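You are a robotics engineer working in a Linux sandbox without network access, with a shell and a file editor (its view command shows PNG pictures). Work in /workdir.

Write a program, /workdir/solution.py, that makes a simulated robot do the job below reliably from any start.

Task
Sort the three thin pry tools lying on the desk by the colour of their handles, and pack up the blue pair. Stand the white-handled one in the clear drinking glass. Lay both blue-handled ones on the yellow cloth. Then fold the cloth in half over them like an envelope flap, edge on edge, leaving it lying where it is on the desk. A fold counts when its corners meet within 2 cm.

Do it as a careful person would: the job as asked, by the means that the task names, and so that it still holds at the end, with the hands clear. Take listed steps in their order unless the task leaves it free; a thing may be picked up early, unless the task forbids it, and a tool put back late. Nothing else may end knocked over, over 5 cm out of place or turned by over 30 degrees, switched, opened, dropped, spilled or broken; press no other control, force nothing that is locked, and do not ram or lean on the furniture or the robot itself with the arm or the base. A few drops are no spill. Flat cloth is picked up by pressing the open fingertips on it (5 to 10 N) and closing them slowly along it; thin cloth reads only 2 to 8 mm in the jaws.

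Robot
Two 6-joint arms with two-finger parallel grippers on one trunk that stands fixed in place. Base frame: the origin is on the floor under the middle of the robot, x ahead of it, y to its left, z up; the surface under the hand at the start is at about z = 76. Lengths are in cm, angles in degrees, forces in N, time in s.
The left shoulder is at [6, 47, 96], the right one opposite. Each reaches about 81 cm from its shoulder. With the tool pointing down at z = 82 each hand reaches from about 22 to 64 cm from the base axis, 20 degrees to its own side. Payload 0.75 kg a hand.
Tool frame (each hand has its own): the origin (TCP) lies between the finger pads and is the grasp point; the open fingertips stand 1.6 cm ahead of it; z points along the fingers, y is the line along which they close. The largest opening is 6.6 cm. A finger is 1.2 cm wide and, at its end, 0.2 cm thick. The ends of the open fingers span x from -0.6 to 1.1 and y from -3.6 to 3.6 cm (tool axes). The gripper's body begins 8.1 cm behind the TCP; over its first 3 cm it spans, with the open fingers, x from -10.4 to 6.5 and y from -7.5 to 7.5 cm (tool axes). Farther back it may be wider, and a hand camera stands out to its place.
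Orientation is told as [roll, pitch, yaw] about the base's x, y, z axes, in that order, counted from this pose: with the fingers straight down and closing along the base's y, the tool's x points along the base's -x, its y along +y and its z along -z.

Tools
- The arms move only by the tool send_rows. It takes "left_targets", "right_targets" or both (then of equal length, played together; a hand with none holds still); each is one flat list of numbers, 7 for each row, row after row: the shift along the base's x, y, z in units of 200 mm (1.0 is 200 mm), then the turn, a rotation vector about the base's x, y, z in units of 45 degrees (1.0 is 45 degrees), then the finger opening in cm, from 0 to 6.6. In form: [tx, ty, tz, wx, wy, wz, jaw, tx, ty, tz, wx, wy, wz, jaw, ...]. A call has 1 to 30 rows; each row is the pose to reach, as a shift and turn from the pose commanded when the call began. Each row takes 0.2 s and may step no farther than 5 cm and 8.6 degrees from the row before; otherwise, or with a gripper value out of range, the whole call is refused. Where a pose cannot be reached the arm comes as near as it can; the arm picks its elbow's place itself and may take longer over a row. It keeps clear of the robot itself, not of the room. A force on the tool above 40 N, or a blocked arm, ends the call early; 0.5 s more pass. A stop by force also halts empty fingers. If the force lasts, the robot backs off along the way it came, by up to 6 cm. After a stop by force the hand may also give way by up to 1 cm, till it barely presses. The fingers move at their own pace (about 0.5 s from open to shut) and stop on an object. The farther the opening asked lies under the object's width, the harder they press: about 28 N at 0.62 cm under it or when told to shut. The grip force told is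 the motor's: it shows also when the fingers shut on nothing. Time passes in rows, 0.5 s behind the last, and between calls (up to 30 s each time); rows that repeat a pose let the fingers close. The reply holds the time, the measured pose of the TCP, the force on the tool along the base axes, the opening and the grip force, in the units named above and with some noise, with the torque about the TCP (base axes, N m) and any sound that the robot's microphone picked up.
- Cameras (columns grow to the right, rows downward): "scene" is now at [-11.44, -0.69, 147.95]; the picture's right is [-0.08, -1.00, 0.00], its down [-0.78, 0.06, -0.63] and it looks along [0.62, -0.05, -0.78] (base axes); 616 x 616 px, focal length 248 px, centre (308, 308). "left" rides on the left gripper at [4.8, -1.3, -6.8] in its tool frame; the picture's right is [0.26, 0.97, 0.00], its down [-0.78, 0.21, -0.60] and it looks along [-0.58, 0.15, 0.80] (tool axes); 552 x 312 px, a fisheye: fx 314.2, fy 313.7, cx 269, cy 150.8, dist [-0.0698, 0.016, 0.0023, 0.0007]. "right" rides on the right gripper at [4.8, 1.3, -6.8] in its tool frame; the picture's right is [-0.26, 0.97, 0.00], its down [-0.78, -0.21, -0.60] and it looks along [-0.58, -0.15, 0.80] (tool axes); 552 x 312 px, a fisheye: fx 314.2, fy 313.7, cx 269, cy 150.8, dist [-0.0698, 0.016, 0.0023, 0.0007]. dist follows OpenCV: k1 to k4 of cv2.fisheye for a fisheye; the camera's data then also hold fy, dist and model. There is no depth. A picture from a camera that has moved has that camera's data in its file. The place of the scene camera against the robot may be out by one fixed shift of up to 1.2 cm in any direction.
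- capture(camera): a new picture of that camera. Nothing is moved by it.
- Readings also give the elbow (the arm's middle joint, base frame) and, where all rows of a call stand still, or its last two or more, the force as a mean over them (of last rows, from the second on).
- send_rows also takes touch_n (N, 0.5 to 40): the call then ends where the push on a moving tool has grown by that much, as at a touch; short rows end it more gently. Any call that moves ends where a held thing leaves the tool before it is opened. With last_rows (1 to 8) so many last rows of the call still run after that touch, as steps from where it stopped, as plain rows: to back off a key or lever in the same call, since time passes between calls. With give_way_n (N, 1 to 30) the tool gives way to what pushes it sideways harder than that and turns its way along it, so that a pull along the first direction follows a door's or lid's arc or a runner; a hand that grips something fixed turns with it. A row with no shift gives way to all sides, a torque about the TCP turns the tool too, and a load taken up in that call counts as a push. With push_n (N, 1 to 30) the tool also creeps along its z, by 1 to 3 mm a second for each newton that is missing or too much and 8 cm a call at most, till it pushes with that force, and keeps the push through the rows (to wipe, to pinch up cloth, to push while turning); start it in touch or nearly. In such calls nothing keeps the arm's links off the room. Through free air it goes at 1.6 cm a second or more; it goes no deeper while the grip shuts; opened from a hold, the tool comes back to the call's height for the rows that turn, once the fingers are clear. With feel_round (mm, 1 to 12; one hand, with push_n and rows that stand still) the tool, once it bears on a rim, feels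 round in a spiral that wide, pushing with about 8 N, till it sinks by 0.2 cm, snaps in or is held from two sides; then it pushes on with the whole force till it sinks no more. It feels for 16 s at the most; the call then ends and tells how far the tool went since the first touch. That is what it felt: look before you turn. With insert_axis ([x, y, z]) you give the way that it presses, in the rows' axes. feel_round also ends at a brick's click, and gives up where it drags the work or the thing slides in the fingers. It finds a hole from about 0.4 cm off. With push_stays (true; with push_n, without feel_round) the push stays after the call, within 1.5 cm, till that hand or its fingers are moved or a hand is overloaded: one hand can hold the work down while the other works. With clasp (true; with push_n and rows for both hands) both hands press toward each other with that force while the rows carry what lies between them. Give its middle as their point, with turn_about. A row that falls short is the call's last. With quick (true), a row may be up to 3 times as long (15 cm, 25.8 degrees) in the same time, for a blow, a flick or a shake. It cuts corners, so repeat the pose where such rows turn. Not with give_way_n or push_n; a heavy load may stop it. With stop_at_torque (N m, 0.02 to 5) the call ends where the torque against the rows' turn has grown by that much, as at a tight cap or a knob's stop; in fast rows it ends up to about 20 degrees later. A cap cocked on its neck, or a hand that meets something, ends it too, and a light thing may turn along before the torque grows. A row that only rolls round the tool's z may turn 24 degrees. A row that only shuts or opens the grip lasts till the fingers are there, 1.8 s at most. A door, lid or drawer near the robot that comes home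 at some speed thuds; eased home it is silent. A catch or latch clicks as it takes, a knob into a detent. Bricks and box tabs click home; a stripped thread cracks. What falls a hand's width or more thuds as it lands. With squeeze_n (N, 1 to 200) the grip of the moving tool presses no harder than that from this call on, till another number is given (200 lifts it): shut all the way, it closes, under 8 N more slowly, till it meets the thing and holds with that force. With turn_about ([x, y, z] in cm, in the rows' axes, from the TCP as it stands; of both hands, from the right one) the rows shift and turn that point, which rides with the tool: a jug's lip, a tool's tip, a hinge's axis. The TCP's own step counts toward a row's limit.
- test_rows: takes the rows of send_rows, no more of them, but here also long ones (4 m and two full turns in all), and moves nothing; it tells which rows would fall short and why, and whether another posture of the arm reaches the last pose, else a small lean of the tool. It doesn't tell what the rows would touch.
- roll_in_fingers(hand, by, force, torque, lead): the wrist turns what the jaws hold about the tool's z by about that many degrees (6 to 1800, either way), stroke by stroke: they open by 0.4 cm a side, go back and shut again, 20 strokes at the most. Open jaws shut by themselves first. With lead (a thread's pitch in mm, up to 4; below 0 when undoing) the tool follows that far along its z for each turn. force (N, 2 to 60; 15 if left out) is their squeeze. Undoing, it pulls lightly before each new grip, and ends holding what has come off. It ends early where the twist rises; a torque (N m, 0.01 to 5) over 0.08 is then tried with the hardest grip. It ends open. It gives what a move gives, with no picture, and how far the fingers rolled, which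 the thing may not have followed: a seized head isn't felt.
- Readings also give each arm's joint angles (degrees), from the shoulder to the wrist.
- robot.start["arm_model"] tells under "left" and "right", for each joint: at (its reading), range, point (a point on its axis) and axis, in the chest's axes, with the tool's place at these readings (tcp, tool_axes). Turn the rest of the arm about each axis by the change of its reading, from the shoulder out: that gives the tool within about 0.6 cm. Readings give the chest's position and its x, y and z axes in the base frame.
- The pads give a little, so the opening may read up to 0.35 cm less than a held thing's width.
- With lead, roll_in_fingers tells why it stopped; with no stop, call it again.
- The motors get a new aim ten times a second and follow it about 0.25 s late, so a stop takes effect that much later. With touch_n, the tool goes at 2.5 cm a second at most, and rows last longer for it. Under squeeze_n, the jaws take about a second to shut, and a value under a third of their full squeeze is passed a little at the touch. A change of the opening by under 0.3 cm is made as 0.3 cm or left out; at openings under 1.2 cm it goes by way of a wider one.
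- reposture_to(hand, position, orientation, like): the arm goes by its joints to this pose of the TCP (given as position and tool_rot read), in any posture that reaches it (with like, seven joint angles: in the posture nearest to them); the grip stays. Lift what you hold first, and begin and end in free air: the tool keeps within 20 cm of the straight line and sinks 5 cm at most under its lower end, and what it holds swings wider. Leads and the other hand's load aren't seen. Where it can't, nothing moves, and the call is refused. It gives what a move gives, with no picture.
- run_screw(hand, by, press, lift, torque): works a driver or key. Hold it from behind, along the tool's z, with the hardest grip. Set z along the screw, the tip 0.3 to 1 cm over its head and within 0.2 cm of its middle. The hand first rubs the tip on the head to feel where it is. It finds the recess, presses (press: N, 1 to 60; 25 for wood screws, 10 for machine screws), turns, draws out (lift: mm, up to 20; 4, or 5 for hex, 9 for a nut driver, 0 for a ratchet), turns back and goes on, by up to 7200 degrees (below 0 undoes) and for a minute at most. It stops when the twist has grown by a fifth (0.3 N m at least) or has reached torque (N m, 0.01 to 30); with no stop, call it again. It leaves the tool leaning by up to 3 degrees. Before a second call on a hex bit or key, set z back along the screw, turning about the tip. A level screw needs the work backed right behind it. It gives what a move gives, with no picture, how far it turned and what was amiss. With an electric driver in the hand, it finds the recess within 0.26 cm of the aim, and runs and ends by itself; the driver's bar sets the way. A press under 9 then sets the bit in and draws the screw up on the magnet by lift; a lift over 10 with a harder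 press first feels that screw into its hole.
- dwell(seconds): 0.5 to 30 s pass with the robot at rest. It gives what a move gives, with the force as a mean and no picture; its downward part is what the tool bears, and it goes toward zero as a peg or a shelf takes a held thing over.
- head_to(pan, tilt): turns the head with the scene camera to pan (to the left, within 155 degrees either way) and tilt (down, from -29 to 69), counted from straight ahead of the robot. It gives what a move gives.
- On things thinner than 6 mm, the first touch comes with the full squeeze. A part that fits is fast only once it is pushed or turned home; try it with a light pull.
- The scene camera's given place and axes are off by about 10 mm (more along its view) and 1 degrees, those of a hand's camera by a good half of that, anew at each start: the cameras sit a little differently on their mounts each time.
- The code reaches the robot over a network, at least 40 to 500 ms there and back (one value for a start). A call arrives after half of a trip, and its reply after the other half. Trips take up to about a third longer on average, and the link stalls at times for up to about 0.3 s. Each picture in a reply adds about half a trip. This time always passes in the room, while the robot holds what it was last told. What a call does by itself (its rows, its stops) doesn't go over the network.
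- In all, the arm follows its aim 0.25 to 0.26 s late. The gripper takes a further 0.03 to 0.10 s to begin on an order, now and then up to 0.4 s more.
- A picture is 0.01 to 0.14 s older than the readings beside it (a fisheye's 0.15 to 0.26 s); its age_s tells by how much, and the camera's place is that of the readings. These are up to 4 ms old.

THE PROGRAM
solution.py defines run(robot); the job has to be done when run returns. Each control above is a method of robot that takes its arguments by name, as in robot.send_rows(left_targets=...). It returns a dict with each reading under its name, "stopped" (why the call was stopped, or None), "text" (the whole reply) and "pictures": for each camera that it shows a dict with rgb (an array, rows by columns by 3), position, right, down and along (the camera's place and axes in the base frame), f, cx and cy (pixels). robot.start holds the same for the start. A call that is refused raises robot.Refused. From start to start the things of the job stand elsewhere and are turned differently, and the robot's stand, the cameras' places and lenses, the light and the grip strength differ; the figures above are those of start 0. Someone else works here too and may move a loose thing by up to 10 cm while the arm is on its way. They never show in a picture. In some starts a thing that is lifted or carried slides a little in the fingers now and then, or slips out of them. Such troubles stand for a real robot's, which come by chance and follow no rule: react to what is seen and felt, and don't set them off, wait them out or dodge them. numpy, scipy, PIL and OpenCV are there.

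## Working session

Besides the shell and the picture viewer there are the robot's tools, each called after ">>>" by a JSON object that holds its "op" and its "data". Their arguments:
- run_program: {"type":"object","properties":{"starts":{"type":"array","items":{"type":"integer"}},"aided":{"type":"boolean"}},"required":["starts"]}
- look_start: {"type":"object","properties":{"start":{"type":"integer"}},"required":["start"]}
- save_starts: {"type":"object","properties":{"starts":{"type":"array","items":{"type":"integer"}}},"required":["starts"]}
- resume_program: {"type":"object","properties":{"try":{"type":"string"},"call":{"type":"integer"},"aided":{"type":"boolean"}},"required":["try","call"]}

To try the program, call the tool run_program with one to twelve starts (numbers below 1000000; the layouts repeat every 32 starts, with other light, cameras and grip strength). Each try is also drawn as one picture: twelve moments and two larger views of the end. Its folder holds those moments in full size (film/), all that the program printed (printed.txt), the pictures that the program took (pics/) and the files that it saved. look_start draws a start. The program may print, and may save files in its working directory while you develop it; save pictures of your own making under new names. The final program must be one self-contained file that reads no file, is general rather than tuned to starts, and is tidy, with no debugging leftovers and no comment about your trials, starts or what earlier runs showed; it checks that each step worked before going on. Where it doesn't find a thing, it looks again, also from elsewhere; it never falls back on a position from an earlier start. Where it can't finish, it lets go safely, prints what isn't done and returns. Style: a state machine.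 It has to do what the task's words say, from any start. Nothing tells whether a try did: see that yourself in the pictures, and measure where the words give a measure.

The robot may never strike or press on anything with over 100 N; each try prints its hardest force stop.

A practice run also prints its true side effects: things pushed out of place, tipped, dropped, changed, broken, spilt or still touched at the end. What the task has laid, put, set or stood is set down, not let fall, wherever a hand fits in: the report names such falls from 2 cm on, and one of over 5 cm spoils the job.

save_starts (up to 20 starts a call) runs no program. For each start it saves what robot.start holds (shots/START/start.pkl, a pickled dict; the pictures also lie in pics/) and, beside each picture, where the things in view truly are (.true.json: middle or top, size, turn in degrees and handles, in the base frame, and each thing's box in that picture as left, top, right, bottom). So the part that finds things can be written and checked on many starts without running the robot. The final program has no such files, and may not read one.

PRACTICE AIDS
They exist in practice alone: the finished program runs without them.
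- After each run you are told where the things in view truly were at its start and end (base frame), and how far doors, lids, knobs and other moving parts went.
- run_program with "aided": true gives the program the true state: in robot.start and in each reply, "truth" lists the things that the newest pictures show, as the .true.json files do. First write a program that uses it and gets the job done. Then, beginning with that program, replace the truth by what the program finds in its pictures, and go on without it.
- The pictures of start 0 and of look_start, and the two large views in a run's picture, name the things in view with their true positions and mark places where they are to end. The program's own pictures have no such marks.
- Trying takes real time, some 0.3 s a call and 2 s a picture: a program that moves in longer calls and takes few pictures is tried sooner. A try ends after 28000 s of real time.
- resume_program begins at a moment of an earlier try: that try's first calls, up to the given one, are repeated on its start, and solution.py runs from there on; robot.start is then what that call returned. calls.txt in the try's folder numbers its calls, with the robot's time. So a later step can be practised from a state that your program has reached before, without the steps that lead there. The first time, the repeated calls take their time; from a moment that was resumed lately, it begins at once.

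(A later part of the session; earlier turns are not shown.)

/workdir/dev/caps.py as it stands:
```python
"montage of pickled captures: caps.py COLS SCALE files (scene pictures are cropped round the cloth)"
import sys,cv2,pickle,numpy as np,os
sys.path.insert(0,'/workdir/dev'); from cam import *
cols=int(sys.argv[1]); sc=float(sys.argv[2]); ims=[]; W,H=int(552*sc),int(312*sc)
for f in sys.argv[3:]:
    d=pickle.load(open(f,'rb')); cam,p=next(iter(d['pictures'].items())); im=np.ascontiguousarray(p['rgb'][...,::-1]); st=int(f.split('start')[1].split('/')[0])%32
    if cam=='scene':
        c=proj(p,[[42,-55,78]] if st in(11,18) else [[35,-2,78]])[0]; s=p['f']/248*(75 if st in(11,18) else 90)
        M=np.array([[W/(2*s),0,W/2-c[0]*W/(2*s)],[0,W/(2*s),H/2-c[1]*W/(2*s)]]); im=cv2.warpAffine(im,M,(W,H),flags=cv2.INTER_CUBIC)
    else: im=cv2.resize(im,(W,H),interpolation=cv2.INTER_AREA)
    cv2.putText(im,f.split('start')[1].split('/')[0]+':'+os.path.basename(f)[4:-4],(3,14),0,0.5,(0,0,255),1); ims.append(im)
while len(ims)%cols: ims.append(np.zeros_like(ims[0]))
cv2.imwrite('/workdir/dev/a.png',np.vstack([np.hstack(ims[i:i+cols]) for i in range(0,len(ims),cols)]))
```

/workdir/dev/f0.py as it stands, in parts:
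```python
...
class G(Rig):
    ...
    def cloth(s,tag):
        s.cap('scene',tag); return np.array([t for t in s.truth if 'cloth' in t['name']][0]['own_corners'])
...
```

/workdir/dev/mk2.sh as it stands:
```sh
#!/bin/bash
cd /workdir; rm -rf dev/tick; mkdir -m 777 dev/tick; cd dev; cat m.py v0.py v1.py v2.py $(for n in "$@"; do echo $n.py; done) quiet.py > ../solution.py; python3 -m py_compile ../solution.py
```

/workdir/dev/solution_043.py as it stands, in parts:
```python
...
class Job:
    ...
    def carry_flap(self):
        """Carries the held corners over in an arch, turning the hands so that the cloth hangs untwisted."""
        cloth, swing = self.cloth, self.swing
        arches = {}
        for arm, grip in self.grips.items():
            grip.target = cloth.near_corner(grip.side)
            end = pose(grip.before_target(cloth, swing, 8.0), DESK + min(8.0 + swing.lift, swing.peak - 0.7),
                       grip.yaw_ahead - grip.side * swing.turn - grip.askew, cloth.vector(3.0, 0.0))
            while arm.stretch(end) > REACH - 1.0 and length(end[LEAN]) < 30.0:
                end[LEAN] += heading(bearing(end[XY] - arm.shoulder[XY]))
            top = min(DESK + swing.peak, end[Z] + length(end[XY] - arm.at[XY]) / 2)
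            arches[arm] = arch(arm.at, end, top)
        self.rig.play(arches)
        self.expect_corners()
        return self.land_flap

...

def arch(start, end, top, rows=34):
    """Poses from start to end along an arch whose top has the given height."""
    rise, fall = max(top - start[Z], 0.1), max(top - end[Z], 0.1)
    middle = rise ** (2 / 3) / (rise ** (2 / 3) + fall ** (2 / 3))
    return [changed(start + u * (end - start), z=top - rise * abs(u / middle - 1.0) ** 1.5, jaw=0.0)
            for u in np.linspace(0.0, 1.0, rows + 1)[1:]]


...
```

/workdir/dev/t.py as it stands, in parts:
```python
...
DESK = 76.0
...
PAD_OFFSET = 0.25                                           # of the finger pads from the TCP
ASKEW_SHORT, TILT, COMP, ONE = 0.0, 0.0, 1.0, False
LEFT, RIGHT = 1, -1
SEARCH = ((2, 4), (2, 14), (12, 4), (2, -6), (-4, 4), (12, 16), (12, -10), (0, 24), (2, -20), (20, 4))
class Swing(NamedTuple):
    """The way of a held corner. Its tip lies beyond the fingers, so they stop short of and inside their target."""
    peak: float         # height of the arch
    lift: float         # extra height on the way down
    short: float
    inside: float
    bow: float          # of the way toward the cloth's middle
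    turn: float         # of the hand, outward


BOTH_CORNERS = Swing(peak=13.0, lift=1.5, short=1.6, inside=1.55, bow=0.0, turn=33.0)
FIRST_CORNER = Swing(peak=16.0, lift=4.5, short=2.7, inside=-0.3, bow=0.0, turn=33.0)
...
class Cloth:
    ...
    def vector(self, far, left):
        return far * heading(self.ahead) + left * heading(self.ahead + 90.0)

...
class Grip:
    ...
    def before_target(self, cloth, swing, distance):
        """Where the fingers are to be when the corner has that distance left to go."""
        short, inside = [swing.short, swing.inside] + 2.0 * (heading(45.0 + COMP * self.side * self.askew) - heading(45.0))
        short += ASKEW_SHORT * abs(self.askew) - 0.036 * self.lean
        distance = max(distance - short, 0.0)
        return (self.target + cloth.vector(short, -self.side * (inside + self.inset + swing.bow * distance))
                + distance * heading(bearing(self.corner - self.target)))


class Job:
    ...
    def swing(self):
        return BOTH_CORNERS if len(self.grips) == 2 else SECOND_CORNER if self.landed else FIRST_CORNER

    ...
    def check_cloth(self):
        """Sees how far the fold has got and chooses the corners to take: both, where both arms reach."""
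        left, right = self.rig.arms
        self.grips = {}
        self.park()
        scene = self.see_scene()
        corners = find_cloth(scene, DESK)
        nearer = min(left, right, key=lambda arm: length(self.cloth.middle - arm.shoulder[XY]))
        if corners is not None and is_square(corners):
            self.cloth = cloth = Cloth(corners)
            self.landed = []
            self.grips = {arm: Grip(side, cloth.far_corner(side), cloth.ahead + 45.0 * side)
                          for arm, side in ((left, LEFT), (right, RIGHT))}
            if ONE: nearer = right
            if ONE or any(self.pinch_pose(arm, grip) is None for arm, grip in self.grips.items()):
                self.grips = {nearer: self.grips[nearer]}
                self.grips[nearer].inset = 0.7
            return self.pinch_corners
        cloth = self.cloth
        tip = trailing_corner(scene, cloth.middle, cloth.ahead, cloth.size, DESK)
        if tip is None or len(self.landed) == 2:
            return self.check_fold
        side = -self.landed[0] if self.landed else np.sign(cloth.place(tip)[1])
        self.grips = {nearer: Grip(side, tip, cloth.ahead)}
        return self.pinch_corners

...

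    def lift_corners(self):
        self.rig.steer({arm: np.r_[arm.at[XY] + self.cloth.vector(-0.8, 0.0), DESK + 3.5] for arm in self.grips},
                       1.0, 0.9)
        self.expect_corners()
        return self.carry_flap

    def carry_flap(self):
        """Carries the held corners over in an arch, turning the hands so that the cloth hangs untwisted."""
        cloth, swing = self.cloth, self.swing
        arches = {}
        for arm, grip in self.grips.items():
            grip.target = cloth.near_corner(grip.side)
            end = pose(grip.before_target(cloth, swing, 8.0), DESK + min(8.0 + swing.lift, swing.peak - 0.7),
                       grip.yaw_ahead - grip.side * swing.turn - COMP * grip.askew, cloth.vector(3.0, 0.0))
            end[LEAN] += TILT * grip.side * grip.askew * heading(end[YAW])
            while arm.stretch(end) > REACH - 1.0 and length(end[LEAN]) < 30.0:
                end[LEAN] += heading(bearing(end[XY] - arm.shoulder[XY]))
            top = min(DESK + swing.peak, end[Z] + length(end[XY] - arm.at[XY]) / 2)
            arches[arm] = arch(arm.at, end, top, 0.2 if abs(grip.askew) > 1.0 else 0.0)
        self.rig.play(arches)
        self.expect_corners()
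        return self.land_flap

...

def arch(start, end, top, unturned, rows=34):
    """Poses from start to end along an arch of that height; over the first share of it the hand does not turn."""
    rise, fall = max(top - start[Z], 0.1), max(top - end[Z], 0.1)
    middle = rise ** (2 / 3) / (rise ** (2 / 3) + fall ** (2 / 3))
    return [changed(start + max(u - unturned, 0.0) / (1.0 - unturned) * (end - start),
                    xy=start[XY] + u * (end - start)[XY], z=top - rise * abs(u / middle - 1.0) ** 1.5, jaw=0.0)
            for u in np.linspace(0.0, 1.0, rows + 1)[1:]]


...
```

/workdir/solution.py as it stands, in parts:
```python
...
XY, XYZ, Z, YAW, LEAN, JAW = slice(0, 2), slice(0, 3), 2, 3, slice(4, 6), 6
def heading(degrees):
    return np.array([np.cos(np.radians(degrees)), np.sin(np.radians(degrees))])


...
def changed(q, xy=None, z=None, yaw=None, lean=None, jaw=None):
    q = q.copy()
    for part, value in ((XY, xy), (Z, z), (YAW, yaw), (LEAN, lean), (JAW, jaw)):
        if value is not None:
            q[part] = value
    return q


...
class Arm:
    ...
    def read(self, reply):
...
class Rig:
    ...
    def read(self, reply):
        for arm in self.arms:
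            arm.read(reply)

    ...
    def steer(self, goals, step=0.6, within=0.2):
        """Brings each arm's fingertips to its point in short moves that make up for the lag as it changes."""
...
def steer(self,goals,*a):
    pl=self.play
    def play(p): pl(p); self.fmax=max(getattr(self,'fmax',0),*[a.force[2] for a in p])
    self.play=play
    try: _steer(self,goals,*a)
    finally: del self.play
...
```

>>> {"op": "run_program", "data": {"starts": [149], "aided": true}}

```text
start 149: the program ran to its end; ended at 331 s after 318 calls; force stops 0; side effects: none; picture: runs/046_start149/film.png
truly, at the start (base frame, cm): pry tool middle [30.3, 24.0, 76.4], turned -90.0 degrees; beaker top [49.1, 15.3, 77.2], turned -165.0 degrees; pry tool middle [30.3, 19.0, 76.4], turned -90.0 degrees; microfibre cloth middle [40.3, -7.3, 76.3], its own corners [[23.8, 9.7, 76.3], [23.5, -22.7, 76.4], [55.8, -23.5, 76.5], [56.0, 8.7, 76.7]], 100% lying open; pry tool middle [30.3, 14.0, 76.4], turned -90.0 degrees; right desk area top [40.2, -7.2, 76.0], turned -90.0 degrees; rinsing glass middle [49.1, 15.3, 80.6], turned -165.0 degrees; coin button middle [67.9, 27.0, 87.5], slid to -0.0 (shut 0.0, open 0.3); joystick middle [66.9, 14.8, 89.3], turned to -0.0 degrees (shut 0.0, open -12.0); task lamp switch middle [54.6, -26.2, 78.8], slid to 0.0 (shut 0.0, open 0.7); nippers handle middle [60.3, 46.7, 76.7], turned to -0.0 degrees (shut 0.0, open 14.0); blue nippers middle [63.2, 45.8, 76.7], turned -129.0 degrees; circuit board middle [65.9, 39.8, 76.9], turned -38.0 degrees; screen link lead middle [78.6, 31.4, 98.8]; video plug middle [69.1, 42.5, 76.8], turned -38.0 degrees; board power plug middle [70.2, 40.9, 76.7], turned -38.0 degrees
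truly, at the end (base frame, cm): pry tool middle [49.7, 16.2, 82.6], turned 117.0 degrees; beaker top [48.8, 15.4, 77.2], turned -169.0 degrees; microfibre cloth middle [33.3, -7.5, 76.6], its own corners [[24.3, 9.7, 76.3], [24.3, -22.6, 76.4], [28.1, -24.7, 76.8], [25.1, 7.1, 76.8]], 54% lying open; right desk area top [40.2, -7.2, 76.0], turned -90.0 degrees; rinsing glass middle [48.8, 15.4, 80.6], turned -169.0 degrees; task lamp switch middle [54.6, -26.2, 78.8], slid to 0.0 (shut 0.0, open 0.7); coin button middle [67.9, 27.0, 87.5], slid to -0.0 (shut 0.0, open 0.3); joystick middle [66.9, 14.8, 89.3], turned to -0.0 degrees (shut 0.0, open -12.0); blue nippers middle [63.2, 45.8, 76.7], turned -129.0 degrees; circuit board middle [65.9, 39.8, 76.9], turned -38.0 degrees
truly, parts that move: coin button slides from 0 (shut) to 3 (open) mm: -0 at the start, -0 to -0 on the way, -0 at the end; joystick turns from 0 (shut) to -12 (open) degrees: -0 at the start, -0 to -0 on the way, -0 at the end; task lamp switch slides from 0 (shut) to 7 (open) mm: 0 at the start, 0 to 0 on the way, 0 at the end; nippers handle turns from 0 (shut) to 14 (open) degrees: -0 at the start, -0 to -0 on the way, -0 at the end; select button slides from 0 (shut) to 3 (open) mm: -0 at the start, -0 to -0 on the way, -0 at the end; b button slides from 0 (shut) to 3 (open) mm: -0 at the start, -0 to -0 on the way, -0 at the end; a button slides from 0 (shut) to 3 (open) mm: -0 at the start, -0 to -0 on the way, -0 at the end; r button slides from 0 (shut) to 3 (open) mm: -0 at the start, -0 to -0 on the way, -0 at the end
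```

```bash
cd /workdir; cat runs/046_start149/log.txt; python3 dev/caps.py 4 0.6 $(ls runs/046_start149/cap_*play_*.pkl | sed -n 5,20p)
```

```text
0 TILT=1.2 COMP=0 STOP=land_flap
al 1.6 1.5 g0.21/24/0.0 g0.61/0/0.0 1 [ 56.3   7.4  76.6 -22.1] [ 26.  -22.3] [49.1, 15.3]
1 [ 55.9   7.4  76.6 -22. ] [ 23.4 -19.6] [49.1, 15.3]
1 [ 55.2   7.3  76.7 -22.3] [-10.5   8.7] [49.1, 15.3]
1 [ 56.1   6.6  79.2 -22.2] [-25.8  20.7] [49.1, 15.3]
34 [ 54.6   7.1  77.1 -22.2] [ 25.7 -24.1] [49.1, 15.3]
34 [ 54.    7.2  77.9 -22.1] [ 24.6 -22.3] [49.1, 15.3]
34 [ 53.4   7.2  78.6 -22.2] [ 23.  -21.3] [49.1, 15.3]
34 [ 52.6   7.2  79.3 -22.2] [ 23.4 -22.7] [49.0, 15.3]
34 [ 52.    7.3  79.9 -22.1] [ 22.5 -21.6] [48.9, 15.4]
34 [ 51.3   7.3  80.5 -22.1] [ 21.6 -20.9] [48.8, 15.4]
34 [ 50.8   7.3  81.2 -23. ] [ 18.5 -18.4] [48.8, 15.4]
34 [ 50.1   7.4  81.7 -26.5] [ 20.2 -19.2] [48.8, 15.4]
34 [ 49.6   7.4  82.3 -30. ] [ 18.2 -18.7] [48.8, 15.4]
34 [ 48.7   7.3  82.9 -34.2] [ 12.4 -14.1] [48.8, 15.4]
34 [ 48.1   7.3  83.4 -37.8] [ 17.2 -18.6] [48.8, 15.4]
34 [ 47.5   7.4  83.9 -41.5] [ 17.3 -17.5] [48.8, 15.4]
arch [0.5 0.8] Not done: fold the cloth
fmax 7.1
```

View /workdir/dev/a.png

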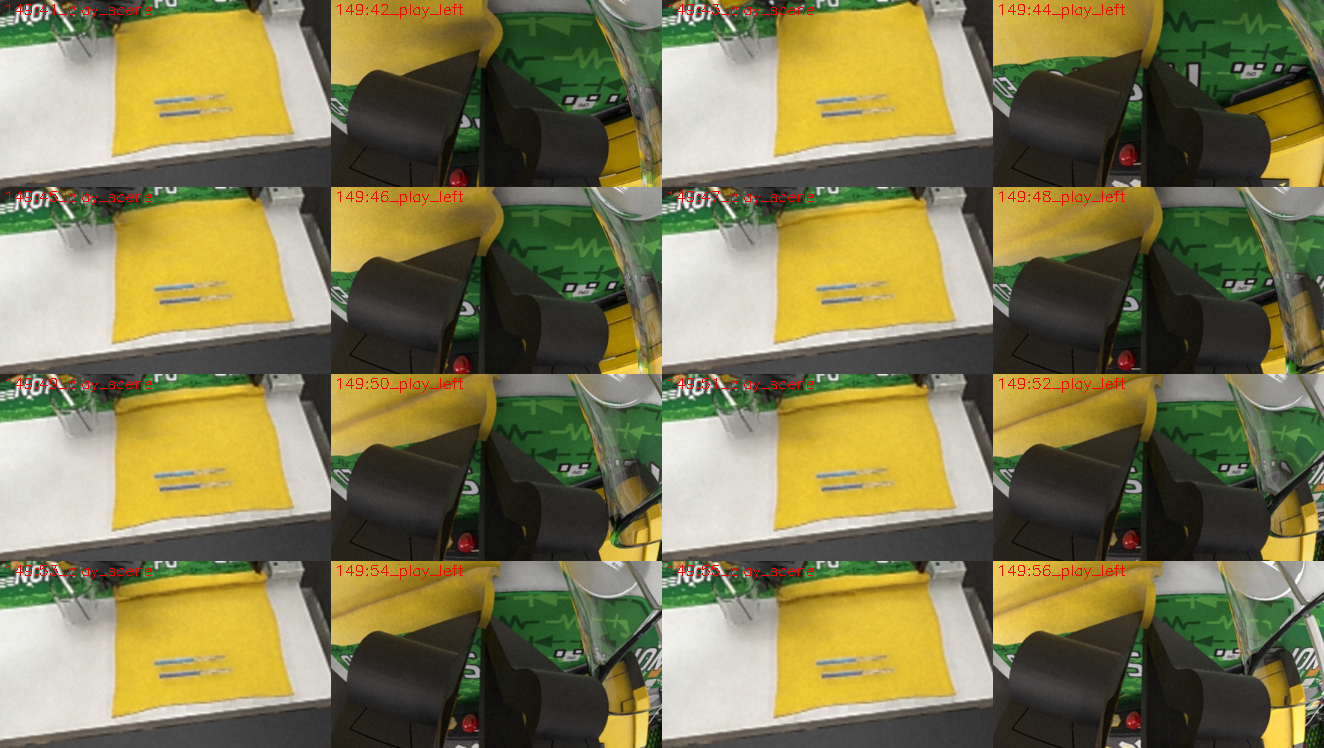

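```bash
cd /workdir
python3 - <<'E'
t=open('dev/t.py').read()
t=t.replace("ASKEW_SHORT, TILT, COMP, ONE = 0.0, 0.0, 1.0, False\n","")
t=t.replace("""        short, inside = [swing.short, swing.inside] + 2.0 * (heading(45.0 + COMP * self.side * self.askew) - heading(45.0))
        short += ASKEW_SHORT * abs(self.askew) - 0.036 * self.lean
""","""        short = swing.short - 0.036 * self.lean
""")
t=t.replace("-self.side * (inside + self.inset + swing.bow * distance))","-self.side * (swing.inside + self.inset))")
t=t.replace("    bow: float          # of the way toward the cloth's middle\n","").replace(" bow=0.0,","")
t=t.replace("""grip.side * swing.turn - COMP * grip.askew, cloth.vector(3.0, 0.0))
            end[LEAN] += TILT * grip.side * grip.askew * heading(end[YAW])
""","""grip.side * swing.turn, cloth.vector(3.0, 0.0))
            end[LEAN] += 1.2 * grip.side * grip.askew * heading(end[YAW])    # sets a skewed corner straight
""")
t=t.replace("arch(arm.at, end, top, 0.2 if abs(grip.askew) > 1.0 else 0.0)","arch(arm.at, end, top)")
t=t.replace('''def arch(start, end, top, unturned, rows=34):
    """Poses from start to end along an arch of that height; over the first share of it the hand does not turn."""''','''def arch(start, end, top, rows=34):
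    """Poses from start to end along an arch whose top has the given height."""''')
t=t.replace('''    return [changed(start + max(u - unturned, 0.0) / (1.0 - unturned) * (end - start),
                    xy=start[XY] + u * (end - start)[XY], z=top - rise * abs(u / middle - 1.0) ** 1.5, jaw=0.0)
''','''    return [changed(start + u * (end - start), z=top - rise * abs(u / middle - 1.0) ** 1.5, jaw=0.0)
''')
t=t.replace("            if ONE: nearer = right\n            if ONE or any(","            if any(")
t=t.replace("""    def lift_corners(self):
        self.rig.steer({arm: np.r_[arm.at[XY] + self.cloth.vector(-0.8, 0.0), DESK + 3.5] for arm in self.grips},
                       1.0, 0.9)
""","""    def lift_corners(self):
        \"\"\"A hand that had to turn away from the glass goes higher and inward, to get its knuckles past the rim.\"\"\"
        goals = {}
        for arm, grip in self.grips.items():
            more = 0.1 * abs(grip.askew)
            back, inward = 0.8 + 0.25 * more, 0.4 * more
            goals[arm] = np.r_[arm.at[XY] - self.cloth.vector(back, grip.side * inward), DESK + 3.5 + more]
        self.rig.steer(goals, 1.0, 0.9)
""")
open('dev/t.py','w').write(t)
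E
bash dev/final.sh; diff dev/solution_043.py solution.py
cat > dev/p.py <<'E'
ONLY_FOLD=False
E
bash dev/mk2.sh t d p
```

```text
unused ['_', '__init__']
undefined ['trouble']
1282 lines
665d664
<     bow: float          # of the way toward the cloth's middle
669,671c668,670
< BOTH_CORNERS = Swing(peak=13.0, lift=1.5, short=1.6, inside=1.55, bow=0.0, turn=33.0)
< FIRST_CORNER = Swing(peak=16.0, lift=4.5, short=2.7, inside=-0.3, bow=0.0, turn=33.0)
< SECOND_CORNER = Swing(peak=12.0, lift=1.5, short=0.9, inside=1.3, bow=0.0, turn=38.0)
---
> BOTH_CORNERS = Swing(peak=13.0, lift=1.5, short=1.6, inside=1.55, turn=33.0)
> FIRST_CORNER = Swing(peak=16.0, lift=4.5, short=2.7, inside=-0.3, turn=33.0)
> SECOND_CORNER = Swing(peak=12.0, lift=1.5, short=0.9, inside=1.3, turn=38.0)
718,719c717
<         short, inside = [swing.short, swing.inside] + 2.0 * (heading(45.0 + self.side * self.askew) - heading(45.0))
<         short -= 0.036 * self.lean
---
>         short = swing.short - 0.036 * self.lean
721c719
<         return (self.target + cloth.vector(short, -self.side * (inside + self.inset + swing.bow * distance))
---
>         return (self.target + cloth.vector(short, -self.side * (swing.inside + self.inset))
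909,910c907,913
<         self.rig.steer({arm: np.r_[arm.at[XY] + self.cloth.vector(-0.8, 0.0), DESK + 3.5] for arm in self.grips},
<                        1.0, 0.9)
---
>         """A hand that had to turn away from the glass goes higher and inward, to get its knuckles past the rim."""
>         goals = {}
>         for arm, grip in self.grips.items():
>             more = 0.1 * abs(grip.askew)
>             back, inward = 0.8 + 0.25 * more, 0.4 * more
>             goals[arm] = np.r_[arm.at[XY] - self.cloth.vector(back, grip.side * inward), DESK + 3.5 + more]
>         self.rig.steer(goals, 1.0, 0.9)
921c924,925
<                        grip.yaw_ahead - grip.side * swing.turn - grip.askew, cloth.vector(3.0, 0.0))
---
>                        grip.yaw_ahead - grip.side * swing.turn, cloth.vector(3.0, 0.0))
>             end[LEAN] += 1.2 * grip.side * grip.askew * heading(end[YAW])    # sets a skewed corner straight
1190c1194
<         if abs(wrap(points - grip.diagonal)) > 12.0:
---
>         if len(self.grips) == 1 and abs(wrap(points - grip.diagonal)) > 12.0:
```

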